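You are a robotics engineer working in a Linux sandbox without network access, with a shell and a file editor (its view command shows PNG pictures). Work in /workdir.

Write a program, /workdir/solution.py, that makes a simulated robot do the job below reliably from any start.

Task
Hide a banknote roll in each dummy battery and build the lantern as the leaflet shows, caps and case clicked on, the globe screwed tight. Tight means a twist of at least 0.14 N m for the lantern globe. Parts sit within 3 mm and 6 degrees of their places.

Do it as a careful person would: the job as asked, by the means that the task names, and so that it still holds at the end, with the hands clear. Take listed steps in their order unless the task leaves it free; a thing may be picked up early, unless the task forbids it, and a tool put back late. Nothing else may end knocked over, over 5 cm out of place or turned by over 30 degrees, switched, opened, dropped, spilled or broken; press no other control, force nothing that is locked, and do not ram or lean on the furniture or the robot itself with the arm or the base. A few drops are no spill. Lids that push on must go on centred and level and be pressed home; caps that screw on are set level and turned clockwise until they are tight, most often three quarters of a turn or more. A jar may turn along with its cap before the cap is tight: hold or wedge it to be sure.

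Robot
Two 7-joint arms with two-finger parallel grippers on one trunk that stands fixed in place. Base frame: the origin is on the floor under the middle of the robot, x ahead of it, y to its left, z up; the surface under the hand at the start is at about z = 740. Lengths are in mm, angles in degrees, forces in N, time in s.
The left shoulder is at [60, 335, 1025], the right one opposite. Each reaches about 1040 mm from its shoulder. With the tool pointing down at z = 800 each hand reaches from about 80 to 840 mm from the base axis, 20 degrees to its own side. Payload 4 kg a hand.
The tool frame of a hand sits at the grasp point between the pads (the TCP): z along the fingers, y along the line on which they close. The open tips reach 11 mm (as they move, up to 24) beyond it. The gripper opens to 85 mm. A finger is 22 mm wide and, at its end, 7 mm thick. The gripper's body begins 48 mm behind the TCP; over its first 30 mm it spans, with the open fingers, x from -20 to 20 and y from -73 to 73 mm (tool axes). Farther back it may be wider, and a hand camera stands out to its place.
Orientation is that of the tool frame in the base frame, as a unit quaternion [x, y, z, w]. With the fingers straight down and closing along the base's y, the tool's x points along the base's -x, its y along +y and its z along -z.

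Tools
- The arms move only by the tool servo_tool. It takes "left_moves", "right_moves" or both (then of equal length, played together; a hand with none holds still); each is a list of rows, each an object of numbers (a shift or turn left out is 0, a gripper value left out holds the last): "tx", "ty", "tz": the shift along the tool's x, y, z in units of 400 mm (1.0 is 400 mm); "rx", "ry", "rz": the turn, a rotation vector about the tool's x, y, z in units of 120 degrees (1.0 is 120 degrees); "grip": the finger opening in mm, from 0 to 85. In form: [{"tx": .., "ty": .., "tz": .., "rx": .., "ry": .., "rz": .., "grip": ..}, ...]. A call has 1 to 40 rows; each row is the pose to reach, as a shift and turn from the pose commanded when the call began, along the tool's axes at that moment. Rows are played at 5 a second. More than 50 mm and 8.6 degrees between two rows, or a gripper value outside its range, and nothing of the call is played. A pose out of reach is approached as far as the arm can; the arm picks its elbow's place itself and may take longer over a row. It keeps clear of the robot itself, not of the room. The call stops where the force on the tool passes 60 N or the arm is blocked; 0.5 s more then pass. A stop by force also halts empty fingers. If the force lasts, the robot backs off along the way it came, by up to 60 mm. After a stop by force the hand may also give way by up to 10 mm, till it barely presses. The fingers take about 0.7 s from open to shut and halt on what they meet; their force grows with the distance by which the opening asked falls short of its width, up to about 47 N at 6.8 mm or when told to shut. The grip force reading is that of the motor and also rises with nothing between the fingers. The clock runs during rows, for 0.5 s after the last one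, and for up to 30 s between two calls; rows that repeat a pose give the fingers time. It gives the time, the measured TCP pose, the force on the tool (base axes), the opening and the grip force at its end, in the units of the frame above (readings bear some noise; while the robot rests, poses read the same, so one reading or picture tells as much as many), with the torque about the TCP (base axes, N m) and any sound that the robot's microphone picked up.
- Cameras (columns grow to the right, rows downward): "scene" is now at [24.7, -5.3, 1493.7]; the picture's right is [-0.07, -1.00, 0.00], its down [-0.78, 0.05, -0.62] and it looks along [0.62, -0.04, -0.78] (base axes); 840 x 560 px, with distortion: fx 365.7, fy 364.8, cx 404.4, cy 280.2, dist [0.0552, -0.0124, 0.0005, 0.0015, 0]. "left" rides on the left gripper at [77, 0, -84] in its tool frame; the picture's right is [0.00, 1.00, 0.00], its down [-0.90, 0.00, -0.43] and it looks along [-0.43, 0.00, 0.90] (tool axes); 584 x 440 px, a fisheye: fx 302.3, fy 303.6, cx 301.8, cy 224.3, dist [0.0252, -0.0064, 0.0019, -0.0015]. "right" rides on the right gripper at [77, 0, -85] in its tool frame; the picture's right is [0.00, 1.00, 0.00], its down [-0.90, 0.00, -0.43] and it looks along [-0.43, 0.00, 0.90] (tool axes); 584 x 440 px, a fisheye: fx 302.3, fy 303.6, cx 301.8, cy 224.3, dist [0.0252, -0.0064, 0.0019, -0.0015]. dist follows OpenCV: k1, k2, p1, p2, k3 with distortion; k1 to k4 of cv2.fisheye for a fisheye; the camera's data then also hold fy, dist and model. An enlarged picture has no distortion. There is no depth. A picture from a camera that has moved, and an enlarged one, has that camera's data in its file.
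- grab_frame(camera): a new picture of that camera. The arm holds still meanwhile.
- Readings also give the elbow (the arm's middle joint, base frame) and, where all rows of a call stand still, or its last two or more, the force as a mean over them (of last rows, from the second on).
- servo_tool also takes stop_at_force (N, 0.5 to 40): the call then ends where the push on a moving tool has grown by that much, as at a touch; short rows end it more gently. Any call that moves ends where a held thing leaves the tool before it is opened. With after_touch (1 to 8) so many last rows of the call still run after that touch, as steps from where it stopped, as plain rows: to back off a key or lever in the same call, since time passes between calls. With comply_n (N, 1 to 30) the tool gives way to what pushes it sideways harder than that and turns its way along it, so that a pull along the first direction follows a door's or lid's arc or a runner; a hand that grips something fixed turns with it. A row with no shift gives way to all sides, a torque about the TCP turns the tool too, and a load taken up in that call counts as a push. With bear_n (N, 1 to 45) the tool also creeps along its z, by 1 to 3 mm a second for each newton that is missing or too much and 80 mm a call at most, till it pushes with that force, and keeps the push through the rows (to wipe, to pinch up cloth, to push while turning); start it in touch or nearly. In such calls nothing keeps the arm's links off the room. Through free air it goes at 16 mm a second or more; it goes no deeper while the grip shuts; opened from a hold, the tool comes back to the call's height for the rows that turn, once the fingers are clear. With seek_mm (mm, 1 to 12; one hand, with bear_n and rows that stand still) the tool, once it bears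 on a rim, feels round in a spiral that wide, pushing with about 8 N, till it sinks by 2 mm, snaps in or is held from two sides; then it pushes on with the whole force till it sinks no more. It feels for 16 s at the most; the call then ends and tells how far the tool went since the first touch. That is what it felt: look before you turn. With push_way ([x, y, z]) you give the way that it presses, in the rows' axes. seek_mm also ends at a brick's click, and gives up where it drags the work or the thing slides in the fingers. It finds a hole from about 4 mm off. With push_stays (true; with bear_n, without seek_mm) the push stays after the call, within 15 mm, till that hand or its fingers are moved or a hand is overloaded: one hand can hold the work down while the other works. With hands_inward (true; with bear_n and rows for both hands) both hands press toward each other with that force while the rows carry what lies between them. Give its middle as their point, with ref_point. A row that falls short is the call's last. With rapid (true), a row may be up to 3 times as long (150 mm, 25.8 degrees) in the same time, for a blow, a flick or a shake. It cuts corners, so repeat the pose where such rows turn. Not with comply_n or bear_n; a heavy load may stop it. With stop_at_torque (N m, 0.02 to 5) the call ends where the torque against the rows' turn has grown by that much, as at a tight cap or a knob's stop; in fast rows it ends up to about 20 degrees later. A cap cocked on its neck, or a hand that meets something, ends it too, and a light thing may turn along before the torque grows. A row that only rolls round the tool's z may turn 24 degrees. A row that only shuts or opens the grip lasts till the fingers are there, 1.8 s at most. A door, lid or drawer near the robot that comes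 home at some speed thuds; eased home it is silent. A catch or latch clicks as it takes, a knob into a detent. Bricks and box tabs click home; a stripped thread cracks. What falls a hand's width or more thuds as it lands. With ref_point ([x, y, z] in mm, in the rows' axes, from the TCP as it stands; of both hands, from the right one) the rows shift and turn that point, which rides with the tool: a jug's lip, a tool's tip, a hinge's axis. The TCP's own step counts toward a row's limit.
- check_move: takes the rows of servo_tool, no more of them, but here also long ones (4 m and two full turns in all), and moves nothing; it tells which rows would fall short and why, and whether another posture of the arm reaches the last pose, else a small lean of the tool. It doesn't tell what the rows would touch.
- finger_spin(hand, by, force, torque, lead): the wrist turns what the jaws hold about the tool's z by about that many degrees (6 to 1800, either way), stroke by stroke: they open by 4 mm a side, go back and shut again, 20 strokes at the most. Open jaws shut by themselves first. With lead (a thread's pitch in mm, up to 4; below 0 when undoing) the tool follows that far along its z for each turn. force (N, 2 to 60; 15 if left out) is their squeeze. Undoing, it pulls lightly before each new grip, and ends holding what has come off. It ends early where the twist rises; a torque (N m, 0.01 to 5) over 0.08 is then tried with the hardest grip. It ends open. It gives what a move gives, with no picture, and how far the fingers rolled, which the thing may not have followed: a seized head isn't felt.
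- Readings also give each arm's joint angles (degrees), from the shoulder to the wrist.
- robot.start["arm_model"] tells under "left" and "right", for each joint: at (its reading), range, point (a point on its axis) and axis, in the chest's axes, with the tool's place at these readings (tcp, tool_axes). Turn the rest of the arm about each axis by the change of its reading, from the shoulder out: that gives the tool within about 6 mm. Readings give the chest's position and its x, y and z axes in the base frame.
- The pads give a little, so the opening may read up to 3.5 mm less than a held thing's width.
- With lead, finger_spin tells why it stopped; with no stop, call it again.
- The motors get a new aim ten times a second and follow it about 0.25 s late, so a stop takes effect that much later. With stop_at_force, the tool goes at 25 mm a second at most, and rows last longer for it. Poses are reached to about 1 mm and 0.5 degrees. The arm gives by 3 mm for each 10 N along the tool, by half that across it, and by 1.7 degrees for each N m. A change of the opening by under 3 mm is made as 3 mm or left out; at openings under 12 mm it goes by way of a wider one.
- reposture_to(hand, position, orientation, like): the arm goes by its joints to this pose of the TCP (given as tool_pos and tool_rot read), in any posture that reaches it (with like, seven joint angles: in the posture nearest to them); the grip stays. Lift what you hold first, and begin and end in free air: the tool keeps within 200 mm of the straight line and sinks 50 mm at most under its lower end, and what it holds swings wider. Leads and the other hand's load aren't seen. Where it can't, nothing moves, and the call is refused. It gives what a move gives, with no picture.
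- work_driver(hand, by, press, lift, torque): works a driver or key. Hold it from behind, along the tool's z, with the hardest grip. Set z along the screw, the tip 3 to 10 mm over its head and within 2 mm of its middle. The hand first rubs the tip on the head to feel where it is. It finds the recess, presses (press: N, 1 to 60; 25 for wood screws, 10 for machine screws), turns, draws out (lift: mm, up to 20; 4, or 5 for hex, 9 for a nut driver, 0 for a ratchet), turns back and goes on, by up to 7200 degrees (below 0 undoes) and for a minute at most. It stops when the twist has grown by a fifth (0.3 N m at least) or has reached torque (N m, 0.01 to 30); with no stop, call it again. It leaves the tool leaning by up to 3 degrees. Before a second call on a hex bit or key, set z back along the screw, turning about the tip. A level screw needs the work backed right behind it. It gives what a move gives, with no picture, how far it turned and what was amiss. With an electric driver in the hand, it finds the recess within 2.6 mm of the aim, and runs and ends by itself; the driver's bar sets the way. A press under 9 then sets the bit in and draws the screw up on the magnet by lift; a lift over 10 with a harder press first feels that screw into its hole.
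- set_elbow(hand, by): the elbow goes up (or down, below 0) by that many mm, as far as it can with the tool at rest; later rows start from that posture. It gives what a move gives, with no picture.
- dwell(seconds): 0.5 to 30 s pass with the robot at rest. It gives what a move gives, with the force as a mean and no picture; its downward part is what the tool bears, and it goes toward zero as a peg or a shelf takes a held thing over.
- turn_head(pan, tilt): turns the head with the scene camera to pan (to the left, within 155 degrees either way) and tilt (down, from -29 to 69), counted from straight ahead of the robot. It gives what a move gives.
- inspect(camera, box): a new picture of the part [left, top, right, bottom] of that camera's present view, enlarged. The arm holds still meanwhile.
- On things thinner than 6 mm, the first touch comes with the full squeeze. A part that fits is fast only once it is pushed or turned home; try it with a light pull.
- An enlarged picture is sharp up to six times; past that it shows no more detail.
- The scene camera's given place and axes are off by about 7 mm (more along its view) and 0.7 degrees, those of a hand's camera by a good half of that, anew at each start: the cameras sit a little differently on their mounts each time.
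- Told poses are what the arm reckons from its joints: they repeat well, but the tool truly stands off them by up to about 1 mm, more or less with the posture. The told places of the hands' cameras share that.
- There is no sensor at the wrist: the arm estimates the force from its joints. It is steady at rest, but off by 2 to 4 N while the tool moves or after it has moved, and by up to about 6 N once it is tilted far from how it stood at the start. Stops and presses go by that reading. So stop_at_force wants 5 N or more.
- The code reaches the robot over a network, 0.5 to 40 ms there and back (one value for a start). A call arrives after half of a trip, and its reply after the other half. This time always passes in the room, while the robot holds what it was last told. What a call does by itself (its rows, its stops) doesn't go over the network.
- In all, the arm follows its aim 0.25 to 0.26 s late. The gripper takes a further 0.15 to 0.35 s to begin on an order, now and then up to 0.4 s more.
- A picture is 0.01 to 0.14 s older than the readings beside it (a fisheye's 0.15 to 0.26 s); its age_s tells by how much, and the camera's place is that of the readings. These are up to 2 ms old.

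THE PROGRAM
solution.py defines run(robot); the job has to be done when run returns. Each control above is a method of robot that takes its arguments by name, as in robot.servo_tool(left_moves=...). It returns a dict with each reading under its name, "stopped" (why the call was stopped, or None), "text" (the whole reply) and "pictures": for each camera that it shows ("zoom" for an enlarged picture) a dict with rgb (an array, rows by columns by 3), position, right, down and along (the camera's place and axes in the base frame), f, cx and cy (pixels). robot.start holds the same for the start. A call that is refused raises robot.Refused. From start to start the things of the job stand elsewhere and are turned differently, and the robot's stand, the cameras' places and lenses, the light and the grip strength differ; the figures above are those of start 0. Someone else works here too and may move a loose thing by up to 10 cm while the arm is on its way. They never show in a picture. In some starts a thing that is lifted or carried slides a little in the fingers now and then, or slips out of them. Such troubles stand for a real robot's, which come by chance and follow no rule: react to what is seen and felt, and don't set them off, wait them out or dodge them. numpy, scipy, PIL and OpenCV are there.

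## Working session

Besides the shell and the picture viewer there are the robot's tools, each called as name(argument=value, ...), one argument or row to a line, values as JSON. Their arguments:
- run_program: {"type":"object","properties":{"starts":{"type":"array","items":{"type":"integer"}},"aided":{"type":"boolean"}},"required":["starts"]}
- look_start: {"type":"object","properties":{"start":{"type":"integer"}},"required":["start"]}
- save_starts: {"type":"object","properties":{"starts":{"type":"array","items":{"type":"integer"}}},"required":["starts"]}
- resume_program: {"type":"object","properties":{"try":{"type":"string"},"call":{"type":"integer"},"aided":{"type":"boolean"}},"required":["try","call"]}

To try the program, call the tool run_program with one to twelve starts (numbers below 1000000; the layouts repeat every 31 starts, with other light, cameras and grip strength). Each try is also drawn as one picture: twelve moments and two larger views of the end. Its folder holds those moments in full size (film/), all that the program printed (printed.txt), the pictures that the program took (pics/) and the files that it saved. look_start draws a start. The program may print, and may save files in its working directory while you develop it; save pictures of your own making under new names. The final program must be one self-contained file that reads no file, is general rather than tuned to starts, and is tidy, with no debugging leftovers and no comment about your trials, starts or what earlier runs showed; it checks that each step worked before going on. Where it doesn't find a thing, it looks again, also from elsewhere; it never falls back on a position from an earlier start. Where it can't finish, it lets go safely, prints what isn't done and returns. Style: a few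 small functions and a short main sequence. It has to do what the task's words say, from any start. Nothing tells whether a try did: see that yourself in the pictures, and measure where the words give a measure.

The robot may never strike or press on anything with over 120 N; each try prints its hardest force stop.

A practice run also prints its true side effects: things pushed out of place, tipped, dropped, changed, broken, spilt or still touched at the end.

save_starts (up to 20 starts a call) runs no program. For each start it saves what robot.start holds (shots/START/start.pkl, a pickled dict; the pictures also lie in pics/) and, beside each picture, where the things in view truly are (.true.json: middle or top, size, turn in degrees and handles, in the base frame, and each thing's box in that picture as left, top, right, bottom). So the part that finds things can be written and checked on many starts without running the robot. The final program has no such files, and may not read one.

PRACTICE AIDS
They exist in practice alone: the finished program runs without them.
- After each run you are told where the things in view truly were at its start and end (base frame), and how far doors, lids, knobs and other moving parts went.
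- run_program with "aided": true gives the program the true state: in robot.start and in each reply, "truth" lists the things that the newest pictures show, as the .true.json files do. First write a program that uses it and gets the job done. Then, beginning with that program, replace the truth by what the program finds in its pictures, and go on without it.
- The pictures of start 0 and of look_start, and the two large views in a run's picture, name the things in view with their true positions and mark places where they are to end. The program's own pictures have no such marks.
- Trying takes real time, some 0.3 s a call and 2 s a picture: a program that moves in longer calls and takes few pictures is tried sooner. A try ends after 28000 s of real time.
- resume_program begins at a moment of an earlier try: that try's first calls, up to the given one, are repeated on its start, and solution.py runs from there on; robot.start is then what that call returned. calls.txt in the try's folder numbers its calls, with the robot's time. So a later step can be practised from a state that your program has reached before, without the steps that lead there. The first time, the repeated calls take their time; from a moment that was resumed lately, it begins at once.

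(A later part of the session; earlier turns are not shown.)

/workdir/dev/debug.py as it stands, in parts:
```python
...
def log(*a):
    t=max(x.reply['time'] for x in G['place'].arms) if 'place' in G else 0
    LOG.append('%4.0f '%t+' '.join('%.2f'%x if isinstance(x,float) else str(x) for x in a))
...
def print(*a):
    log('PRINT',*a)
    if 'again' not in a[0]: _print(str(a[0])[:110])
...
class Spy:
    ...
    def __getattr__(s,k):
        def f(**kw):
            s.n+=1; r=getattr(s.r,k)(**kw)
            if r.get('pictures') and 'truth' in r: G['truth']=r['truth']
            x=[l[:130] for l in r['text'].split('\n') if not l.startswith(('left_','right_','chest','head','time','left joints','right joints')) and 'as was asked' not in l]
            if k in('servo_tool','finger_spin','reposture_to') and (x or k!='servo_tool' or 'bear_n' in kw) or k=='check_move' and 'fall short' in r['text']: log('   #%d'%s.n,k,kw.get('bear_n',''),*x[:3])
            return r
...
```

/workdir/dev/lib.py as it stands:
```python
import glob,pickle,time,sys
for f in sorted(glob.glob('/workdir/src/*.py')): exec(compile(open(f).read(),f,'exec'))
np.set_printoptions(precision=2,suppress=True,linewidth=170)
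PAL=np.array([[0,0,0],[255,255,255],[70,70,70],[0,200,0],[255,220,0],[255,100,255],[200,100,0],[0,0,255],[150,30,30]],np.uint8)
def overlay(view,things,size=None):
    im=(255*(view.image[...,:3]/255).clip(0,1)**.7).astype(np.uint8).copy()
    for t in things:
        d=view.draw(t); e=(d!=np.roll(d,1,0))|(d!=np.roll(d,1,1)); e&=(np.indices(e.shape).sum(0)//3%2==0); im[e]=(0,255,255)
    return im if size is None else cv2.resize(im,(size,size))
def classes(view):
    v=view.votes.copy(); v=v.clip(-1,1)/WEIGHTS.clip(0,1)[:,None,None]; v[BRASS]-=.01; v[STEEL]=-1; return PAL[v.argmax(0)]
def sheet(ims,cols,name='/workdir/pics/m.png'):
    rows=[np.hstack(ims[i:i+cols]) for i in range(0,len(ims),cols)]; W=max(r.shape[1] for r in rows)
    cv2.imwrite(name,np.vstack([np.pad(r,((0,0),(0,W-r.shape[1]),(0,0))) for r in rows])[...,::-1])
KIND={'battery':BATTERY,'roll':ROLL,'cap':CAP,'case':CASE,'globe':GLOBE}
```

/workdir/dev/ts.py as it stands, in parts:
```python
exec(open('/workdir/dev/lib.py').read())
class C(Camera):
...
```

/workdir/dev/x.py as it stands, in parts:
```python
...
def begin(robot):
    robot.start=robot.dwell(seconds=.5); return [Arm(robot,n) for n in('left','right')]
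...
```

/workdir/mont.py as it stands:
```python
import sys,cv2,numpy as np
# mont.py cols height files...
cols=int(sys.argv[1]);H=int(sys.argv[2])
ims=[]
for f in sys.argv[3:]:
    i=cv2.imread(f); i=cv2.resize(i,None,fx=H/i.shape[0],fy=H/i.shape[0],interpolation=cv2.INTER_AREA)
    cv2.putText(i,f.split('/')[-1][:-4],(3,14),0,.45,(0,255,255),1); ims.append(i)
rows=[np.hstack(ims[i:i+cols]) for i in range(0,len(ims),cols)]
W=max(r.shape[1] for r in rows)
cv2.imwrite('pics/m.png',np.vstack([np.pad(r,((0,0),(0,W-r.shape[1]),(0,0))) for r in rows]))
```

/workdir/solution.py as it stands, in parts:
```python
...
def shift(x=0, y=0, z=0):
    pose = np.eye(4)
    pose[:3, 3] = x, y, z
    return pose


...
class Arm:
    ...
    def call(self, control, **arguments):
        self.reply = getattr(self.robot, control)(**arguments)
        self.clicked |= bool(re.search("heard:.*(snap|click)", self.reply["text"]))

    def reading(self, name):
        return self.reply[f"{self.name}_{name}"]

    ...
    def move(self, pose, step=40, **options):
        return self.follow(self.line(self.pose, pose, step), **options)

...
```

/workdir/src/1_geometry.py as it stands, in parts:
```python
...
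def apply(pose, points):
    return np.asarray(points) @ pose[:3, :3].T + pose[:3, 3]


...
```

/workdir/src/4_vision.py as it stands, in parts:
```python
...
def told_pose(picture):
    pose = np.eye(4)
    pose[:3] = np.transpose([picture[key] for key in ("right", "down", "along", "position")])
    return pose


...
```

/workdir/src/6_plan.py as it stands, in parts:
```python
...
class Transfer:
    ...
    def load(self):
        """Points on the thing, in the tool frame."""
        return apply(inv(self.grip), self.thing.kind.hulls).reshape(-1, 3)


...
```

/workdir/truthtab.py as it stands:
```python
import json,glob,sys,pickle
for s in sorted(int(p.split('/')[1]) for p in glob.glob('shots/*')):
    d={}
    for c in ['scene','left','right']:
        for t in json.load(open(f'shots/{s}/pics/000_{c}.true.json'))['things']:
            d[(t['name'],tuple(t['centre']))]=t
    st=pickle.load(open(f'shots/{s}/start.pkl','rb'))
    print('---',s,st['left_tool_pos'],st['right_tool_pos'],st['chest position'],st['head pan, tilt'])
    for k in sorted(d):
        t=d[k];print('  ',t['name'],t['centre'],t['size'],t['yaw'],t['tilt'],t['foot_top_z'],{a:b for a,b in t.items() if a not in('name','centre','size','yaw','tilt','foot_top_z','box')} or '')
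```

run_program(
  starts=[0,1,2,3,4,5,6,7],
  aided=true,
)

```text
start 0: the program ran to its end; ended at 1909 s after 1673 calls; force stops 0; side effects: none; picture: runs/019_start0/film.png
truly, at the start (base frame, mm): dummy battery middle [608.0, -81.0, 777.0], turned 168.0 degrees; pink banknote roll middle [727.0, 34.0, 780.0], turned -28.0 degrees; dummy battery middle [730.0, 96.0, 777.0], turned -22.0 degrees; pink banknote roll middle [723.0, 194.0, 780.0], turned 87.0 degrees; battery cap middle [503.0, 94.0, 755.0], turned 64.0 degrees; battery cap middle [721.0, 299.0, 759.0], turned 12.0 degrees; lantern case middle [743.0, -64.0, 771.0], turned 143.0 degrees; lantern globe middle [629.0, -200.0, 776.0], turned -76.0 degrees; lantern foot middle [658.0, 50.0, 765.0], turned -90.0 degrees; red parts board middle [648.0, 50.0, 748.0], turned -90.0 degrees
truly, at the end (base frame, mm): dummy battery middle [658.0, 30.0, 789.0], turned -170.0 degrees; pink banknote roll middle [658.0, 30.0, 795.0], turned -38.0 degrees; dummy battery middle [659.0, 69.0, 789.0], turned -27.0 degrees; pink banknote roll middle [659.0, 68.0, 795.0], turned 52.0 degrees; battery cap middle [659.0, 69.0, 823.0], turned -29.0 degrees; battery cap middle [658.0, 30.0, 823.0], turned -24.0 degrees; lantern case middle [659.0, 50.0, 818.0], turned -90.0 degrees; lantern globe middle [378.0, -81.0, 783.0], turned 9.0 degrees; jewellery box middle [583.0, -657.0, 760.0], turned -90.0 degrees; backup drive box middle [478.0, -702.0, 756.0], turned -90.0 degrees; lantern foot middle [659.0, 50.0, 765.0], turned -90.0 degrees; red parts board middle [648.0, 50.0, 748.0], turned -90.0 degrees; address label middle [713.0, -692.0, 815.0], turned -90.0 degrees
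Stopped: too many attempts failed. Not fitted: globe.

start 1: the program ran to its end; ended at 637 s after 473 calls; force stops 0; side effects: none; picture: runs/019_start1/film.png
truly, at the start (base frame, mm): dummy battery middle [732.0, 126.0, 777.0], turned -143.0 degrees; pink banknote roll middle [631.0, -174.0, 780.0], turned 41.0 degrees; dummy battery middle [624.0, 44.0, 777.0], turned -106.0 degrees; pink banknote roll middle [753.0, -83.0, 780.0], turned -134.0 degrees; battery cap middle [546.0, 215.0, 759.0], turned -29.0 degrees; battery cap middle [718.0, 241.0, 756.0], turned -87.0 degrees; lantern case middle [717.0, -174.0, 771.0], turned 73.0 degrees; lantern globe middle [523.0, -33.0, 775.0], turned 145.0 degrees; lantern foot middle [658.0, -50.0, 765.0], turned -90.0 degrees; red parts board middle [648.0, -50.0, 748.0], turned -90.0 degrees
truly, at the end (base frame, mm): dummy battery middle [659.0, -69.0, 789.0], turned 151.0 degrees; pink banknote roll middle [659.0, -29.0, 795.0], turned 96.0 degrees; dummy battery middle [659.0, -29.0, 789.0], turned -115.0 degrees; pink banknote roll middle [659.0, -69.0, 795.0], turned -110.0 degrees; battery cap middle [659.0, -29.0, 823.0], turned -6.0 degrees; battery cap middle [659.0, -69.0, 823.0], turned 149.0 degrees; lantern case middle [717.0, -174.0, 771.0], turned 73.0 degrees; lantern globe middle [258.0, -446.0, 766.0], turned 79.0 degrees; lantern foot middle [659.0, -49.0, 765.0], turned -90.0 degrees; red parts board middle [648.0, -50.0, 748.0], turned -90.0 degrees; lantern leaflet middle [920.0, -64.0, 873.0], turned -91.0 degrees
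Stopped: too many attempts failed. Not fitted: case, globe.

start 2: the program ran to its end; ended at 834 s after 593 calls; force stops 0; side effects: none; picture: runs/019_start2/film.png
truly, at the start (base frame, mm): dummy battery middle [709.0, 34.0, 777.0], turned 158.0 degrees; pink banknote roll middle [590.0, -292.0, 780.0], turned -154.0 degrees; dummy battery middle [708.0, -72.0, 777.0], turned -60.0 degrees; pink banknote roll middle [686.0, -17.0, 780.0], turned -111.0 degrees; battery cap middle [533.0, 187.0, 757.0], turned -3.0 degrees; battery cap middle [499.0, -103.0, 759.0], turned 89.0 degrees; lantern case middle [555.0, -225.0, 771.0], turned 4.0 degrees; lantern globe middle [487.0, -39.0, 776.0], turned 8.0 degrees; lantern foot middle [608.0, -100.0, 765.0], turned -90.0 degrees; red parts board middle [598.0, -100.0, 748.0], turned -90.0 degrees
truly, at the end (base frame, mm): dummy battery middle [607.0, -118.0, 789.0], turned -169.0 degrees; pink banknote roll middle [607.0, -118.0, 795.0], turned -86.0 degrees; dummy battery middle [608.0, -80.0, 789.0], turned -97.0 degrees; pink banknote roll middle [608.0, -80.0, 795.0], turned -93.0 degrees; battery cap middle [608.0, -80.0, 823.0], turned 130.0 degrees; battery cap middle [607.0, -118.0, 823.0], turned 58.0 degrees; lantern case middle [574.0, -239.0, 806.0], turned -162.0 degrees; lantern globe middle [489.0, -51.0, 776.0], turned -77.0 degrees; lantern foot middle [608.0, -99.0, 765.0], turned -90.0 degrees; red parts board middle [598.0, -100.0, 748.0], turned -90.0 degrees; lantern leaflet middle [864.0, -97.0, 873.0], turned -89.0 degrees
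Stopped: too many attempts failed. Not fitted: case, globe.

start 3: the program ran to its end; ended at 1013 s after 656 calls; force stops 0; side effects: none; picture: runs/019_start3/film.png
truly, at the start (base frame, mm): dummy battery middle [695.0, -13.0, 777.0], turned -54.0 degrees; pink banknote roll middle [689.0, -109.0, 780.0], turned -79.0 degrees; dummy battery middle [711.0, 80.0, 777.0], turned 80.0 degrees; pink banknote roll middle [558.0, 101.0, 780.0], turned -55.0 degrees; battery cap middle [672.0, 134.0, 759.0], turned 14.0 degrees; battery cap middle [702.0, 194.0, 755.0], turned -109.0 degrees; lantern case middle [625.0, -231.0, 771.0], turned -18.0 degrees; lantern globe middle [543.0, -348.0, 776.0], turned -58.0 degrees; lantern foot middle [608.0, -100.0, 765.0], turned -90.0 degrees; red parts board middle [598.0, -100.0, 748.0], turned -90.0 degrees; lantern leaflet middle [867.0, -87.0, 873.0], turned -86.0 degrees
truly, at the end (base frame, mm): dummy battery middle [607.0, -80.0, 789.0], turned -57.0 degrees; pink banknote roll middle [608.0, -120.0, 795.0], turned -78.0 degrees; dummy battery middle [608.0, -120.0, 789.0], turned 13.0 degrees; pink banknote roll middle [607.0, -81.0, 795.0], turned -60.0 degrees; battery cap middle [607.0, -80.0, 823.0], turned 43.0 degrees; battery cap middle [608.0, -120.0, 823.0], turned 142.0 degrees; lantern case middle [608.0, -100.0, 818.0], turned -90.0 degrees; lantern globe middle [608.0, -100.0, 884.0], turned -89.0 degrees; lantern foot middle [608.0, -100.0, 765.0], turned -90.0 degrees; red parts board middle [598.0, -100.0, 748.0], turned -90.0 degrees
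The lantern is built.

start 4: the program ran to its end; ended at 721 s after 469 calls; force stops 0; side effects: none; picture: runs/019_start4/film.png
truly, at the start (base frame, mm): dummy battery middle [669.0, 107.0, 777.0], turned -132.0 degrees; pink banknote roll middle [683.0, 56.0, 780.0], turned -168.0 degrees; dummy battery middle [677.0, 183.0, 777.0], turned -147.0 degrees; pink banknote roll middle [566.0, 143.0, 780.0], turned 39.0 degrees; battery cap middle [495.0, 229.0, 759.0], turned 40.0 degrees; battery cap middle [645.0, 279.0, 759.0], turned -143.0 degrees; lantern case middle [669.0, -129.0, 771.0], turned -23.0 degrees; lantern globe middle [328.0, -148.0, 768.0], turned 20.0 degrees; lantern foot middle [608.0, 0.0, 765.0], turned -90.0 degrees; red parts board middle [598.0, 0.0, 748.0], turned -90.0 degrees
truly, at the end (base frame, mm): dummy battery middle [608.0, 19.0, 789.0], turned -107.0 degrees; pink banknote roll middle [608.0, 18.0, 795.0], turned -172.0 degrees; dummy battery middle [609.0, -19.0, 789.0], turned 149.0 degrees; pink banknote roll middle [608.0, -20.0, 795.0], turned 6.0 degrees; battery cap middle [608.0, 19.0, 823.0], turned 39.0 degrees; battery cap middle [609.0, -19.0, 823.0], turned -178.0 degrees; lantern case middle [608.0, 0.0, 818.0], turned -89.0 degrees; lantern globe middle [608.0, 0.0, 884.0], turned 92.0 degrees; jewellery box middle [533.0, -707.0, 760.0], turned -90.0 degrees; backup drive box middle [428.0, -752.0, 756.0], turned -90.0 degrees
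The lantern is built.

start 5: the program ran to its end; ended at 937 s after 663 calls; force stops 0; side effects: none; picture: runs/019_start5/film.png
truly, at the start (base frame, mm): dummy battery middle [696.0, -28.0, 777.0], turned -116.0 degrees; pink banknote roll middle [690.0, -151.0, 780.0], turned 133.0 degrees; dummy battery middle [685.0, 107.0, 777.0], turned -58.0 degrees; pink banknote roll middle [592.0, -195.0, 780.0], turned -126.0 degrees; battery cap middle [505.0, -197.0, 759.0], turned -180.0 degrees; battery cap middle [460.0, 56.0, 756.0], turned 104.0 degrees; lantern case middle [646.0, -292.0, 771.0], turned 6.0 degrees; lantern globe middle [455.0, -82.0, 772.0], turned 139.0 degrees; lantern foot middle [608.0, -100.0, 765.0], turned -90.0 degrees; red parts board middle [598.0, -100.0, 748.0], turned -90.0 degrees; lantern leaflet middle [875.0, -42.0, 873.0], turned -87.0 degrees
truly, at the end (base frame, mm): dummy battery middle [607.0, -80.0, 789.0], turned -88.0 degrees; pink banknote roll middle [608.0, -119.0, 795.0], turned 137.0 degrees; dummy battery middle [608.0, -119.0, 789.0], turned -89.0 degrees; pink banknote roll middle [608.0, -80.0, 795.0], turned -89.0 degrees; battery cap middle [608.0, -119.0, 823.0], turned 177.0 degrees; battery cap middle [607.0, -80.0, 823.0], turned -166.0 degrees; lantern case middle [608.0, -100.0, 818.0], turned -90.0 degrees; lantern globe middle [608.0, -100.0, 884.0], turned -88.0 degrees; lantern foot middle [608.0, -100.0, 765.0], turned -90.0 degrees; red parts board middle [598.0, -100.0, 748.0], turned -90.0 degrees
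The lantern is built.

start 6: the program ran to its end; ended at 813 s after 588 calls; force stops 0; side effects: none; picture: runs/019_start6/film.png
truly, at the start (base frame, mm): dummy battery middle [741.0, 68.0, 777.0], turned 59.0 degrees; pink banknote roll middle [760.0, -111.0, 780.0], turned -117.0 degrees; dummy battery middle [682.0, 53.0, 777.0], turned 148.0 degrees; pink banknote roll middle [666.0, 123.0, 780.0], turned -72.0 degrees; battery cap middle [648.0, 206.0, 759.0], turned 113.0 degrees; battery cap middle [509.0, 148.0, 756.0], turned -111.0 degrees; lantern case middle [638.0, -163.0, 771.0], turned 112.0 degrees; lantern globe middle [581.0, -284.0, 776.0], turned 8.0 degrees; lantern foot middle [658.0, -50.0, 765.0], turned -90.0 degrees; red parts board middle [648.0, -50.0, 748.0], turned -90.0 degrees
truly, at the end (base frame, mm): dummy battery middle [659.0, -69.0, 789.0], turned -6.0 degrees; pink banknote roll middle [659.0, -69.0, 795.0], turned -96.0 degrees; dummy battery middle [659.0, -30.0, 789.0], turned 139.0 degrees; pink banknote roll middle [659.0, -30.0, 795.0], turned -63.0 degrees; battery cap middle [659.0, -69.0, 823.0], turned 113.0 degrees; battery cap middle [659.0, -30.0, 823.0], turned -34.0 degrees; lantern case middle [427.0, -53.0, 764.0], turned 115.0 degrees; lantern globe middle [579.0, -271.0, 776.0], turned 93.0 degrees; lantern foot middle [659.0, -50.0, 765.0], turned -90.0 degrees; red parts board middle [648.0, -50.0, 748.0], turned -90.0 degrees
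Stopped: too many attempts failed. Not fitted: case, globe.

start 7: the program ran to its end; ended at 2785 s after 2330 calls; force stops 0; side effects: none; picture: runs/019_start7/film.png
truly, at the start (base frame, mm): dummy battery middle [608.0, 75.0, 777.0], turned -94.0 degrees; pink banknote roll middle [660.0, 40.0, 780.0], turned 31.0 degrees; dummy battery middle [718.0, 150.0, 777.0], turned -90.0 degrees; pink banknote roll middle [756.0, 70.0, 780.0], turned 163.0 degrees; battery cap middle [721.0, 244.0, 755.0], turned -19.0 degrees; battery cap middle [581.0, 242.0, 755.0], turned -94.0 degrees; lantern case middle [727.0, -257.0, 771.0], turned -65.0 degrees; lantern globe middle [532.0, -127.0, 775.0], turned 91.0 degrees; lantern foot middle [658.0, -50.0, 765.0], turned -90.0 degrees; red parts board middle [648.0, -50.0, 748.0], turned -90.0 degrees
truly, at the end (base frame, mm): dummy battery middle [659.0, -30.0, 789.0], turned -100.0 degrees; pink banknote roll middle [659.0, -29.0, 795.0], turned 50.0 degrees; dummy battery middle [659.0, -70.0, 789.0], turned -151.0 degrees; pink banknote roll middle [659.0, -70.0, 795.0], turned 95.0 degrees; battery cap middle [659.0, -30.0, 823.0], turned -104.0 degrees; battery cap middle [659.0, -70.0, 823.0], turned -103.0 degrees; lantern case middle [659.0, -50.0, 818.0], turned -90.0 degrees; lantern globe middle [437.0, 4.0, 783.0], turned -77.0 degrees
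Stopped: too many attempts failed. Not fitted: globe.
```

```bash
cd /workdir; cat > dev/sum.sh <<'E'
for d in runs/$1_start*; do echo "== $d $(tail -1 $d/log.txt)"; grep -h PRINT $d/log.txt | cut -c12-130 | grep -v 'is built' | sed 's/Trying again: //' | uniq -c; done
E
sh dev/sum.sh 019; python3 - <<'E'
import re,glob
import numpy as np
for f in sorted(glob.glob('/workdir/runs/019_*/log.txt')):
    k='';n=0
    for l in open(f):
        if ' measure' in l: k=l.split()[2]
        if ' plan' in l: p=' '.join(l.split()[2:6])
        m=re.search(r'TRUE \[(.*)\] (\d+)',l)
        if m and (np.abs(np.array(m[1].split(),float)).max()>2.2 or 3<int(m[2])<87) and n<5: n+=1; print(f[-9],k,p,l.strip())
E
```

```text
== runs/019_start0 1909 cpu 280.70
      1 it found no way there; nothing moved.
      7 the globe is nowhere to be seen.
      1 Stopped: too many attempts failed. Not fitted: globe.
== runs/019_start1  637 cpu 104.18
      8 no hand can get at the case.
      1 Stopped: too many attempts failed. Not fitted: case, globe.
== runs/019_start2  834 cpu 111.69
      1 stopped in row 6 (right hand): the held thing left the tool; the commanded pose is now the measured one.
      1 the case does not go in.
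      1 stopped in row 29 (left hand): the arm was blocked (upper arm on something outside); the commanded pose i
      1 stopped in row 10 (right hand): the held thing left the tool; the commanded pose is now the measured one.
      1 stopped in row 5 (right hand): the held thing left the tool; the commanded pose is now the measured one.
      1 Stopped: too many attempts failed. Not fitted: case, globe.
== runs/019_start3 1013 cpu 120.41
      1 the battery has moved.
      3 the globe has moved.
      1 the globe does not go in.
== runs/019_start4  721 cpu 73.03
== runs/019_start5  937 cpu 111.44
== runs/019_start6  813 cpu 122.51
      1 stopped in row 10 (left hand): the held thing left the tool; the commanded pose is now the measured one.
      1 stopped in row 8 (right hand): the held thing left the tool; the commanded pose is now the measured one.
      1 stopped in row 12 (right hand): the held thing left the tool; the commanded pose is now the measured one.
      4 no hand can get at the case.
      1 Stopped: too many attempts failed. Not fitted: case, globe.
== runs/019_start7 2785 cpu 342.45
      7 the globe is nowhere to be seen.
      1 Stopped: too many attempts failed. Not fitted: globe.
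0 cap left fit slant 10 325   in hand [-2.7  0.   4. ] rot 1.1 0.97 TRUE [-0.6  0.2  2.7] 3
1 banknote right fit slant 10 272   in hand [1.2 0.  5.7] rot 11.5 0.66 TRUE [ 4.8 -0.2 -1.2] 10
2 case right fit slant 0 561   in hand [-2.9 -0.   9.1] rot 0.6 0.98 TRUE [ 0.7 -0.2  4.9] 1
2 case right fit slant 0 591   in hand [-2.7  0.   9.3] rot 2.9 0.98 TRUE [ 0.1 -0.1  4.5] 1
2 servo_tool right fit slant 0 608   in hand [-2.6  0.   9. ] rot 2.5 0.99 TRUE [0.6 0.5 4.5] 1
3 globe right turn slant 45 744   in hand [-3.7 -0.   6.6] rot -9.2 0.87 TRUE [-8.9  0.7 12.6] 178
3 globe right turn slant 45 769   in hand [-2.8 -0.   6.2] rot -9.2 0.85 TRUE [-9.2 -0.2 11.9] 176
3 globe right turn slant 45 794   in hand [-1.5  0.  11.4] rot 8.3 0.86 TRUE [-9.  -0.1 11.6] 174
3 globe right turn slant 45 864   in hand [ 1.2 -0.   0.4] rot 0.0 0.93 TRUE [ 2.5  0.7 -0.4] 1
5 globe right fit slant 0 828   in hand [0.5 0.  1.3] rot 1.1 0.93 TRUE [ 2.3 -1.1 -0.6] 1
6 cap left fit slant 20 427   in hand [-2.  -0.   2.9] rot 0.4 0.97 TRUE [-0.5 -0.1  2.4] 3
7 globe right turn slant 60 606   in hand [ 1.8 -0.   0.4] rot -1.1 0.96 TRUE [2.2 0.8 1.9] 4
```

```bash
cd /workdir; for s in 2 6; do echo == $s; sed -n '/measure case/,$p' runs/019_start$s/log.txt | grep -v "spot.*\[\]\|PRINT" | cut -c1-140 | head -$((s==2?36:19)); done
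```

```text
== 2
 418  measure case [ 554.3 -224.6  771.7] tilt 90 ERR [-0.7  0.4  0.7]/90 y4 h-86 agree 0.88
 418  plan right turn slant 50 yaw 274>150 1.57 [380.  -80.  740.2] tilt 0
 433    #326 servo_tool  stopped in row 6 (right hand): the held thing left the tool; the commanded pose is now the measured one
 458  measure case [ 558.4 -262.9  771.7] tilt 90 ERR [-0.6  0.1  0.7]/90 y4 h-86 agree 0.88
 458  plan right turn slant 50 yaw 274>150 1.58 [380.  -80.  740.2] tilt 0
 480   in hand [-0.3  0.   3.7] rot 3.1 0.92 TRUE [ 0.6 -0.3  1.1] 1
 483   lower True [-0.5  0.3  1.1] [-0.4, 0.3, 0.1] 32.00
 489 spot #366 2 of 2 ['globe[ 393.5 -146.3  768.8] tilt 90 ERR [-95.5 -95.3  -7.2]/88 y-77']
 503  measure case [379.7 -80.6 798.2] tilt 0 ERR [ 0.7 -0.6  0.2]/0 y-121 h150 agree 0.81
 503  plan right turn slant 10 yaw 225>195 0.08 [ 560.  -240.   748.2] tilt 0
 522   in hand [-3.7 -0.   6.5] rot 1.1 0.87 TRUE [-0.1  0.3  0. ] 0
 524   lower True [-0.1  0.2  0.4] [-2.4, -1.2, 1.1] 32.00
 544  measure case [ 560.2 -240.3  806.2] tilt 0 ERR [-0.8 -0.3  0.2]/0 y-151 h120 agree 0.84
 544  plan right fit slant 0 yaw 210>270 0.63 [607.9 -99.3 761.2] tilt 0
 561   in hand [-2.9 -0.   9.1] rot 0.6 0.98 TRUE [ 0.7 -0.2  4.9] 1
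 568    #426 servo_tool 10
 571    #428 servo_tool 15 the right tool went since the first touch: [2.1, -1.8, 0.1]
 588   lower False [ 1.1 -1.1  5.3] [-7.2, 5.4, 4.5] 46.90
 591   in hand [-2.7  0.   9.3] rot 2.9 0.98 TRUE [ 0.1 -0.1  4.5] 1
 597    #435 servo_tool 10
 600    #437 servo_tool 15 the right tool went since the first touch: [0.2, -3.0, -20.4] stopped in row 10 (right hand): it sank and bears a
 605   lower False [ 0.1 -1.4  5.6] [-3.2, -1.1, 2.4] 46.90
 608   in hand [-2.6  0.   9. ] rot 2.5 0.99 TRUE [0.6 0.5 4.5] 1
 615    #444 servo_tool 10
 618    #446 servo_tool 15 the right tool went since the first touch: [0.0, 0.2, -0.1]
 636   lower False [-0.2  0.1  4.8] [-2.1, -3.5, 3.8] 46.90
 636    #449 servo_tool  stopped in row 14 (right hand): the held thing left the tool; the commanded pose is now the measured one
 660 spot #459 2 of 2 ['globe[ 384.2 -116.2  768.8] tilt 90 ERR [-104.8  -65.2   -7.2]/88 y-77']
 676  measure case [355.6 -38.1 763.7] tilt 90 ERR [ 0.6 -0.1 -0.3]/90 y35 h125 agree 0.75
 676  plan left turn slant 80 yaw 125>240 2.28 [380.   80.  740.2] tilt 0
 690    #483 servo_tool  the left upper arm leant on something, up to 61 N hardest press of base, trunk or arm so far: 56 N stops so far: 1
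 697    #485 servo_tool  hardest press of base, trunk or arm so far: 56 N stops so far: 1
 699    #486 servo_tool  hardest press of base, trunk or arm so far: 56 N stops so far: 1
 700    #487 servo_tool  hardest press of base, trunk or arm so far: 56 N stops so far: 1
 702    #488 servo_tool  hardest press of base, trunk or arm so far: 56 N stops so far: 1
 703    #489 servo_tool  hardest press of base, trunk or arm so far: 56 N stops so far: 1
== 6
 541  measure case [ 637.5 -161.7  770.6] tilt 90 ERR [-0.5  1.3 -0.4]/90 y112 h22 agree 0.87
 541  plan right turn slant 90 yaw 202>285 3.29 [ 440.  -160.   739.1] tilt 0
 562   in hand [-6.7  0.  16.4] rot 12.2 0.45 TRUE [-0.6  0.4 -0.6] 0
 565    #403 servo_tool 10
 568   lower True [-0.7 -0.5  1.7] [-0.7, 0.2, 4.8] 31.40
 576 spot #409 2 of 2 ['globe[ 424.7 -211.1  767.7] tilt 90 ERR [-154.3   59.9   -8.3]/88 y93']
 590  measure case [ 439.  -161.4  797.1] tilt 0 ERR [-1.  -0.4 -0.9]/0 y180 h90 agree 0.75
 590  plan right turn slant 0 yaw 225>225 0.08 [440.    0.  739.1] tilt 0
 605    #433 servo_tool  stopped in row 8 (right hand): the held thing left the tool; the commanded pose is now the measured one
 616 spot #441 1 of 2 ['globe[ 369.8 -205.7  767.7] tilt 90 ERR [-209.2   65.3   -8.3]/88 y93']
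 632  measure case [ 287.4 -215.3  762.6] tilt 90 ERR [-0.6 -1.3 -1.4]/90 y45 h135 agree 0.77
 632  plan left turn slant 70 yaw 135>210 2.17 [380.    0.  739.1] tilt 0
 660   in hand [-1.8 -0.   2.3] rot 0.4 0.92 TRUE [-1.4 -0.2 -0.3] 0
 663   lower True [-1.2 -0.4 -0. ] [-0.1, 0.6, -0.3] 31.40
 669 spot #477 2 of 2 ['globe[412.3 -59.5 767.7] tilt 90 ERR [-166.7  211.5   -8.3]/88 y93']
 684  measure case [379.8   0.1 797.1] tilt 0 ERR [-0.2  0.1 -0.9]/0 y120 h31 agree 0.78
 684  plan right fit slant 0 yaw 301>270 2.41 [657.2 -49.3 760.1] tilt 0
 698    #501 servo_tool  stopped in row 12 (right hand): the held thing left the tool; the commanded pose is now the measured one
 710 spot #509 2 of 2 ['globe[ 454.5 -102.3  767.7] tilt 90 ERR [-124.5  168.7   -8.3]/88 y93']
```

```bash
cd /workdir && cat > dev/peek.py <<'E'
def run(robot):
    s=robot.start
    for h in 'left','right': print(h,s[h+'_tool_pos'],s[h+'_grip_width'],s[h+'_joint angles'],s[h+'_elbow'])
    for i in range(2):
        r=robot.grab_frame(camera='scene')
        print([(t['name'],t['centre'],t['tilt']) for t in r['truth'] if t['name'] in('lantern case',)]); robot.dwell(seconds=1)
    robot.turn_head(pan=70,tilt=35); robot.grab_frame(camera='scene')
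E
cp dev/peek.py solution.py; sed -n 481,485p runs/019_start2/calls.txt
```

```text
481 689.9 s inspect
482 690.0 s check_move
483 697.1 s servo_tool
484 697.5 s check_move
485 699.2 s servo_tool
```

resume_program(
  try="019_start2",
  call=483,
  aided=true,
)

```text
start 2: the program ran to its end; ended at 702 s after 6 calls; force stops 0; side effects: lantern case is still touched; picture: runs/020_start2/film.png
truly, at the start (base frame, mm): dummy battery middle [709.0, 34.0, 777.0], turned 158.0 degrees; pink banknote roll middle [590.0, -292.0, 780.0], turned -154.0 degrees; dummy battery middle [708.0, -72.0, 777.0], turned -60.0 degrees; pink banknote roll middle [686.0, -17.0, 780.0], turned -111.0 degrees; battery cap middle [533.0, 187.0, 757.0], turned -3.0 degrees; battery cap middle [499.0, -103.0, 759.0], turned 89.0 degrees; lantern case middle [555.0, -225.0, 771.0], turned 4.0 degrees; lantern globe middle [487.0, -39.0, 776.0], turned 8.0 degrees; lantern foot middle [608.0, -100.0, 765.0], turned -90.0 degrees; red parts board middle [598.0, -100.0, 748.0], turned -90.0 degrees
truly, at the end (base frame, mm): dummy battery middle [607.0, -118.0, 789.0], turned -169.0 degrees; pink banknote roll middle [607.0, -118.0, 795.0], turned -86.0 degrees; dummy battery middle [608.0, -80.0, 789.0], turned -97.0 degrees; pink banknote roll middle [608.0, -80.0, 795.0], turned -93.0 degrees; battery cap middle [608.0, -80.0, 823.0], turned 130.0 degrees; battery cap middle [607.0, -118.0, 823.0], turned 58.0 degrees; lantern case middle [377.0, 74.0, 826.0], turned 148.0 degrees; lantern globe middle [489.0, -51.0, 776.0], turned -77.0 degrees; red parts board middle [598.0, -100.0, 748.0], turned -90.0 degrees; lantern foot middle [608.0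, -99.0, 765.0], turned -90.0 degrees
left [381.5, 84.1, 864.5] 31.7 [-20.8, 68.5, -30.8, 96.5, -36.7, 72.7, -33.2] [422.9, 475.0, 1182.2]
right [430.4, -399.7, 998.9] 67.3 [-44.0, 17.0, -42.6, 100.5, 12.4, 67.3, 32.5] [140.1, -417.9, 1427.7]
[('lantern case', [377.0, 74.0, 826.0], 1)]
[('lantern case', [377.0, 74.0, 826.0], 1)]
```

resume_program(
  try="019_start6",
  call=433,
  aided=true,
)

```text
start 6: the program ran to its end; ended at 612 s after 6 calls; force stops 0; side effects: none; picture: runs/021_start6/film.png
truly, at the start (base frame, mm): dummy battery middle [741.0, 68.0, 777.0], turned 59.0 degrees; pink banknote roll middle [760.0, -111.0, 780.0], turned -117.0 degrees; dummy battery middle [682.0, 53.0, 777.0], turned 148.0 degrees; pink banknote roll middle [666.0, 123.0, 780.0], turned -72.0 degrees; battery cap middle [648.0, 206.0, 759.0], turned 113.0 degrees; battery cap middle [509.0, 148.0, 756.0], turned -111.0 degrees; lantern case middle [638.0, -163.0, 771.0], turned 112.0 degrees; lantern globe middle [581.0, -284.0, 776.0], turned 8.0 degrees; lantern foot middle [658.0, -50.0, 765.0], turned -90.0 degrees; red parts board middle [648.0, -50.0, 748.0], turned -90.0 degrees
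truly, at the end (base frame, mm): dummy battery middle [659.0, -69.0, 789.0], turned -6.0 degrees; pink banknote roll middle [659.0, -69.0, 795.0], turned -96.0 degrees; dummy battery middle [659.0, -30.0, 789.0], turned 139.0 degrees; pink banknote roll middle [659.0, -30.0, 795.0], turned -63.0 degrees; battery cap middle [659.0, -69.0, 823.0], turned 113.0 degrees; battery cap middle [659.0, -30.0, 823.0], turned -34.0 degrees; lantern case middle [288.0, -214.0, 764.0], turned 45.0 degrees; lantern globe middle [579.0, -271.0, 776.0], turned 93.0 degrees; red parts board middle [648.0, -50.0, 748.0], turned -90.0 degrees; lantern foot middle [659.0, -50.0, 765.0], turned -90.0 degrees
left [430.5, 400.2, 1000.4] 44.8 [-46.2, 17.7, -46.2, 100.2, 14.1, 68.0, 31.1] [139.9, 424.1, 1426.9]
right [439.4, -73.5, 919.1] 22.6 [2.0, 37.7, -51.9, 93.9, 32.1, 64.7, -17.5] [314.0, -329.0, 1360.9]
[('lantern case', [280.0, -154.0, 781.0], 122)]
[('lantern case', [288.0, -214.0, 764.0], 90)]
```

```bash
cd /workdir && python3 mont.py 3 370 $(ls runs/020_start2/pics/*scene.png | tail -2) $(ls runs/021_start6/pics/*scene.png | tail -3 | head -1); sed -n '/#483/,$p' runs/019_start2/log.txt | grep -v "spot\|hardest press.*far: 1$" | cut -c1-150 | head -20
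```

```text
 697 PRINT Trying again: stopped in row 29 (left hand): the arm was blocked (upper arm on something outside); the commanded pose is now the measured o
 727  measure case [374.2  70.1 798.2] tilt 0 ERR [-0.8  1.1  0.2]/0 y148 h58 agree 0.67
 727  plan right turn slant 0 yaw 178>210 0.29 [ 560.  -240.   748.2] tilt 0
 755   in hand [-4.4 -0.   7.8] rot 0.2 0.76 TRUE [-0.1  0.6  0.9] 0
 757   lower True [-0.1 -0.1  0.6] [-0.7, -0.8, 1.5] 31.70
 776  measure case [ 560.9 -241.7  806.2] tilt 0 ERR [-0.1 -0.7  0.2]/0 y180 h90 agree 0.85
 776  plan right fit slant 0 yaw 180>270 0.64 [607.9 -99.3 761.2] tilt 0
 789    #554 servo_tool  hardest press of base, trunk or arm so far: 56 N stops so far: 1 stopped in row 10 (right hand): the held thing left the tool
 791 PRINT Trying again: stopped in row 10 (right hand): the held thing left the tool; the commanded pose is now the measured one.
 813  measure case [ 571.1 -240.8  806.2] tilt 0 ERR [0.1 0.2 0.2]/0 y-162 h107 agree 0.85
 813  plan right fit slant 0 yaw 197>270 0.63 [607.9 -99.3 761.2] tilt 0
 825    #586 servo_tool  hardest press of base, trunk or arm so far: 56 N stops so far: 1 stopped in row 5 (right hand): the held thing left the tool;
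 827 PRINT Trying again: stopped in row 5 (right hand): the held thing left the tool; the commanded pose is now the measured one.
 834 PRINT Stopped: too many attempts failed. Not fitted: case, globe.
 834 cpu 111.69
```

View /workdir/pics/m.png

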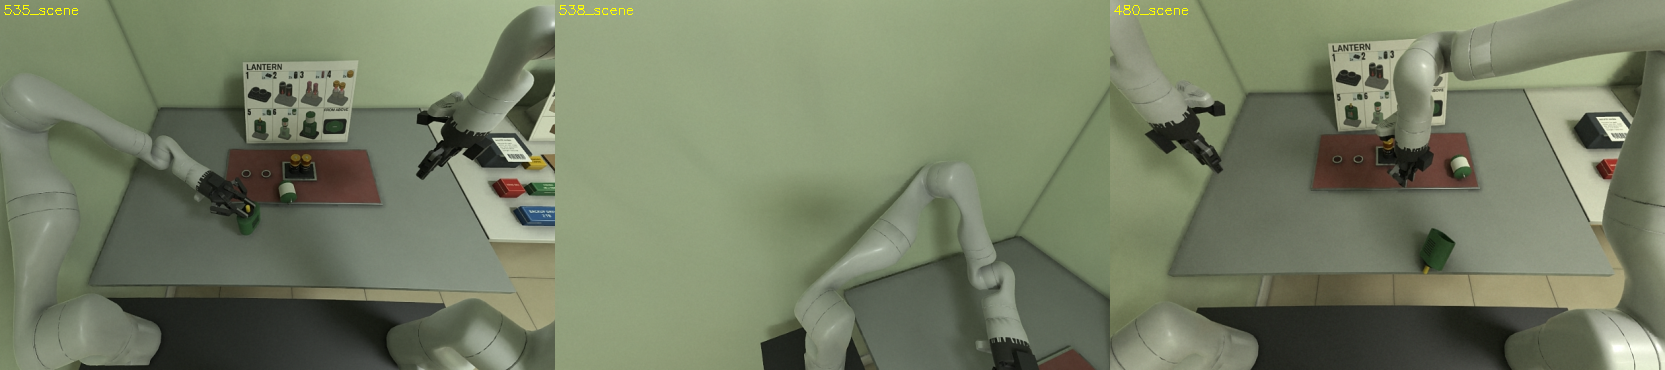

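```bash
cd /workdir && cat > /tmp/t.py <<'E'
exec(open('/workdir/dev/lib.py').read())
import json
ims=[]
for s in (0,1,2,3,4,8,11,13):
    S=pickle.load(open(f'/workdir/shots/{s}/start.pkl','rb'))
    T={t['name']:t for f in glob.glob(f'/workdir/shots/{s}/pics/*.true.json') for t in (lambda j:j if isinstance(j,list) else j['things'])(json.load(open(f)))}
    c=np.array(T['red parts board']['centre'])+[10,0,-8]
    p=S['pictures']['scene']; X,Y=np.mgrid[600:-500:-5,900:-900:-5]
    P=apply(inv(told_pose(p)),c+np.stack([X,Y,0*X],-1).reshape(-1,3))
    u=cv2.projectPoints(P,np.zeros(3),np.zeros(3),np.array([[p['f'],0,p['cx']],[0,p['fy'],p['cy']],[0,0,1]]),np.array(p['dist']))[0].reshape(*X.shape,2).astype(np.float32)
    im=cv2.remap(p['rgb'],u,None,cv2.INTER_CUBIC)
    for y in (600,-600): im[::4,(900-y)//5]=(255,0,0)
    for x in (-350,-400): im[(600-x)//5,::4]=(255,0,0)
    cv2.putText(im,f'{s} {c[:2]}',(5,15),0,.5,(255,255,0)); ims.append(im)
sheet(ims,4)
E
python3 /tmp/t.py; python3 truthtab.py | grep "board" | cut -c20-35 | sort | uniq -c
```

```text
      4 [598.0, -100.0, 
      6 [598.0, 0.0, 748
      2 [598.0, 50.0, 74
      1 [648.0, -100.0, 
      4 [648.0, -50.0, 7
      3 [648.0, 50.0, 74
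```

View /workdir/pics/m.png

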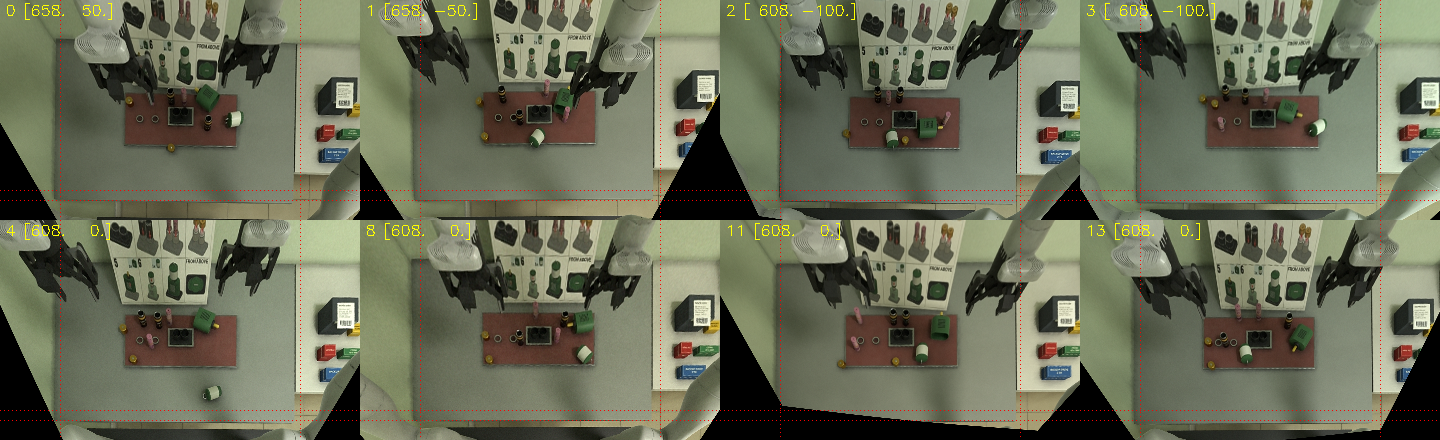

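```bash
cd /workdir; sed -n 580,587p runs/019_start2/calls.txt | tr '\n' ';'; cat > dev/e1.py <<'E'
def run(robot):
    arms=begin(robot); a=arms[1]
    def st(w):
        t=[t for t in robot.grab_frame(camera='right')['truth'] if 'case' in t['name']][0]
        print(w,a.reply['time'],apply(inv(a.pose),t['centre']).round(1),t['tilt'],a.reading('grip_width'),a.reading('grip_force'),a.reading('ft_force'),(a.reply['stopped'] or '')[:50])
    st('start')
    for i in range(4): a.move(shift(z=10)@a.pose,5); st('slow')
    a.call('dwell',seconds=5); st('dwell')
    for i in range(4): a.move(shift(z=100*(-1)**i)@a.pose,30); st('fast')
E
cat src/*.py dev/x.py dev/e1.py > solution.py
```

```text
580 819.4 s inspect;581 823.2 s servo_tool;582 823.9 s servo_tool;583 825.2 s servo_tool;584 825.2 s inspect;585 825.3 s check_move;586 826.7 s servo_tool;587 828.5 s servo_tool;
```

resume_program(
  try="019_start2",
  call=585,
  aided=true,
)

```text
start 2: the program ran to its end; ended at 842 s after 22 calls; force stops 0; side effects: none; picture: runs/022_start2/film.png
truly, at the start (base frame, mm): dummy battery middle [709.0, 34.0, 777.0], turned 158.0 degrees; pink banknote roll middle [590.0, -292.0, 780.0], turned -154.0 degrees; dummy battery middle [708.0, -72.0, 777.0], turned -60.0 degrees; pink banknote roll middle [686.0, -17.0, 780.0], turned -111.0 degrees; battery cap middle [533.0, 187.0, 757.0], turned -3.0 degrees; battery cap middle [499.0, -103.0, 759.0], turned 89.0 degrees; lantern case middle [555.0, -225.0, 771.0], turned 4.0 degrees; lantern globe middle [487.0, -39.0, 776.0], turned 8.0 degrees; lantern foot middle [608.0, -100.0, 765.0], turned -90.0 degrees; red parts board middle [598.0, -100.0, 748.0], turned -90.0 degrees
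truly, at the end (base frame, mm): dummy battery middle [609.0, -118.0, 789.0], turned -166.0 degrees; dummy battery middle [608.0, -80.0, 789.0], turned -98.0 degrees; battery cap middle [608.0, -80.0, 823.0], turned 130.0 degrees; battery cap middle [609.0, -118.0, 823.0], turned 61.0 degrees; lantern case middle [473.0, 122.0, 771.0], turned 111.0 degrees; lantern globe middle [489.0, -51.0, 776.0], turned -77.0 degrees; lantern foot middle [609.0, -99.0, 765.0], turned -90.0 degrees; red parts board middle [598.0, -100.0, 748.0], turned -90.0 degrees; lantern leaflet middle [864.0, -97.0, 873.0], turned -89.0 degrees
start 826.3 [ 206.7 -212.2   88.9] 90 38.3 3.2 [-5.9, -2.2, 13.9] 
slow 827.5 [ 207.9 -214.7   89.7] 90 37.3 0.1 [-0.4, -1.1, -0.5] 
slow 828.6 [ 207.7 -214.5   99.9] 90 37.3 0.0 [-2.0, -0.9, -0.4] 
slow 829.8 [ 207.7 -215.2  109.7] 90 37.3 0.1 [-2.3, -0.2, 0.1] 
slow 830.9 [ 207.7 -215.1  120.1] 90 37.3 0.0 [-0.8, -0.7, 0.6] 
dwell 836.5 [ 208.1 -214.7  119.6] 90 37.3 0.0 [-0.8, -0.7, 0.7] 
fast 837.8 [ 207.7 -214.6  219.1] 90 37.3 0.0 [-1.5, -1.4, -1.0] 
fast 839.1 [ 207.6 -215.3  119.5] 90 37.3 0.1 [-1.6, -0.2, 1.4] 
fast 840.5 [ 207.9 -214.3  219.5] 90 37.3 0.0 [-1.7, -0.9, 0.5] 
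fast 841.8 [ 208.1 -214.6  118.7] 90 37.3 0.1 [-1.3, -0.7, -0.6]
```

resume_program(
  try="019_start2",
  call=325,
  aided=true,
)

```text
start 2: the program ran to its end; ended at 450 s after 22 calls; force stops 0; side effects: none; picture: runs/023_start2/film.png
truly, at the start (base frame, mm): dummy battery middle [709.0, 34.0, 777.0], turned 158.0 degrees; pink banknote roll middle [590.0, -292.0, 780.0], turned -154.0 degrees; dummy battery middle [708.0, -72.0, 777.0], turned -60.0 degrees; pink banknote roll middle [686.0, -17.0, 780.0], turned -111.0 degrees; battery cap middle [533.0, 187.0, 757.0], turned -3.0 degrees; battery cap middle [499.0, -103.0, 759.0], turned 89.0 degrees; lantern case middle [555.0, -225.0, 771.0], turned 4.0 degrees; lantern globe middle [487.0, -39.0, 776.0], turned 8.0 degrees; lantern foot middle [608.0, -100.0, 765.0], turned -90.0 degrees; red parts board middle [598.0, -100.0, 748.0], turned -90.0 degrees
truly, at the end (base frame, mm): dummy battery middle [609.0, -119.0, 789.0], turned -173.0 degrees; dummy battery middle [609.0, -80.0, 789.0], turned -96.0 degrees; battery cap middle [609.0, -80.0, 823.0], turned 131.0 degrees; battery cap middle [609.0, -119.0, 823.0], turned 54.0 degrees; lantern case middle [559.0, -263.0, 771.0], turned 3.0 degrees; lantern globe middle [489.0, -51.0, 776.0], turned -77.0 degrees; lantern foot middle [609.0, -99.0, 765.0], turned -90.0 degrees; red parts board middle [598.0, -100.0, 748.0], turned -90.0 degrees; lantern leaflet middle [864.0, -97.0, 873.0], turned -89.0 degrees
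start 434.2 [29.9  0.2 38.3] 90 32.0 35.4 [-0.8, -0.7, 0.4] 
slow 435.5 [29.1  0.4 39.1] 90 32.0 36.8 [0.4, -2.1, -1.6] 
slow 436.6 [29.2  0.4 38.9] 90 32.0 35.7 [-1.0, -1.7, -2.0] 
slow 437.7 [29.4 -0.  38.5] 90 32.0 36.2 [0.4, -0.6, -0.8] 
slow 438.9 [29.5  0.2 38.4] 90 32.0 35.8 [-0.1, -1.8, -1.3] 
dwell 444.4 [28.9  0.3 38.8] 90 32.0 35.8 [0.0, -1.6, -1.4] 
fast 445.7 [-90.2   1.8 121.2] 90 22.4 0.1 [0.6, -1.6, -1.4] stopped in row 4 (right hand): the held thing left
fast 447.2 [-25.3   2.2  44.1] 90 22.4 0.1 [0.8, -2.0, 1.0] 
fast 448.5 [-90.6   2.3 121.5] 90 22.4 0.0 [-0.3, 0.2, -1.9] 
fast 450.0 [-25.5   2.2  44.3] 90 22.4 0.1 [1.6, -2.6, 0.6]
```

```bash
cd /workdir && python3 - <<'E'
s=open('dev/e1.py').read()
s=s[:s.index("    st('start')")]+"    for i in range(9): a.move(shift(z=15)@a.pose,3); st('slow')\n"
open('dev/e1.py','w').write(s)
E
cat src/*.py dev/x.py dev/e1.py > solution.py
```

```text
(no output)
```

resume_program(
  try="019_start2",
  call=325,
  aided=true,
)

```text
start 2: the program ran to its end; ended at 450 s after 21 calls; force stops 0; side effects: none; picture: runs/024_start2/film.png
truly, at the start (base frame, mm): dummy battery middle [709.0, 34.0, 777.0], turned 158.0 degrees; pink banknote roll middle [590.0, -292.0, 780.0], turned -154.0 degrees; dummy battery middle [708.0, -72.0, 777.0], turned -60.0 degrees; pink banknote roll middle [686.0, -17.0, 780.0], turned -111.0 degrees; battery cap middle [533.0, 187.0, 757.0], turned -3.0 degrees; battery cap middle [499.0, -103.0, 759.0], turned 89.0 degrees; lantern case middle [555.0, -225.0, 771.0], turned 4.0 degrees; lantern globe middle [487.0, -39.0, 776.0], turned 8.0 degrees; lantern foot middle [608.0, -100.0, 765.0], turned -90.0 degrees; red parts board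 middle [598.0, -100.0, 748.0], turned -90.0 degrees
truly, at the end (base frame, mm): dummy battery middle [609.0, -119.0, 789.0], turned -173.0 degrees; dummy battery middle [609.0, -80.0, 789.0], turned -96.0 degrees; battery cap middle [609.0, -80.0, 823.0], turned 131.0 degrees; battery cap middle [609.0, -119.0, 823.0], turned 54.0 degrees; lantern case middle [557.0, -251.0, 771.0], turned 4.0 degrees; lantern globe middle [489.0, -51.0, 776.0], turned -77.0 degrees; lantern foot middle [609.0, -99.0, 765.0], turned -90.0 degrees; red parts board middle [598.0, -100.0, 748.0], turned -90.0 degrees; lantern leaflet middle [864.0, -97.0, 873.0], turned -89.0 degrees
slow 436.0 [29.1  0.3 38.7] 90 32.0 36.3 [0.6, -0.9, -0.3] 
slow 437.8 [29.1  0.6 38.7] 90 32.0 36.1 [0.9, -0.7, -0.8] 
slow 439.5 [29.8 -0.1 39.3] 90 32.0 36.3 [1.3, -0.9, 0.0] 
slow 441.2 [29.4  0.2 38.9] 90 32.0 36.2 [1.2, -0.3, -2.6] 
slow 442.7 [-37.8   0.6  77.5] 90 22.4 0.1 [0.1, -1.7, -1.1] stopped in row 6 (right hand): the held thing left
slow 444.4 [-47.8   0.6  88.9] 90 22.4 0.1 [-0.3, -2.1, -0.8] 
slow 446.2 [-57.6   1.  100.3] 90 22.4 0.0 [-0.4, -1.7, -0.6] 
slow 447.9 [-67.1   0.4 112.1] 90 22.4 0.1 [-0.1, -0.5, 0.1] 
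slow 449.7 [-76.7   1.  123. ] 90 22.4 0.1 [1.3, -1.0, -0.8]
```

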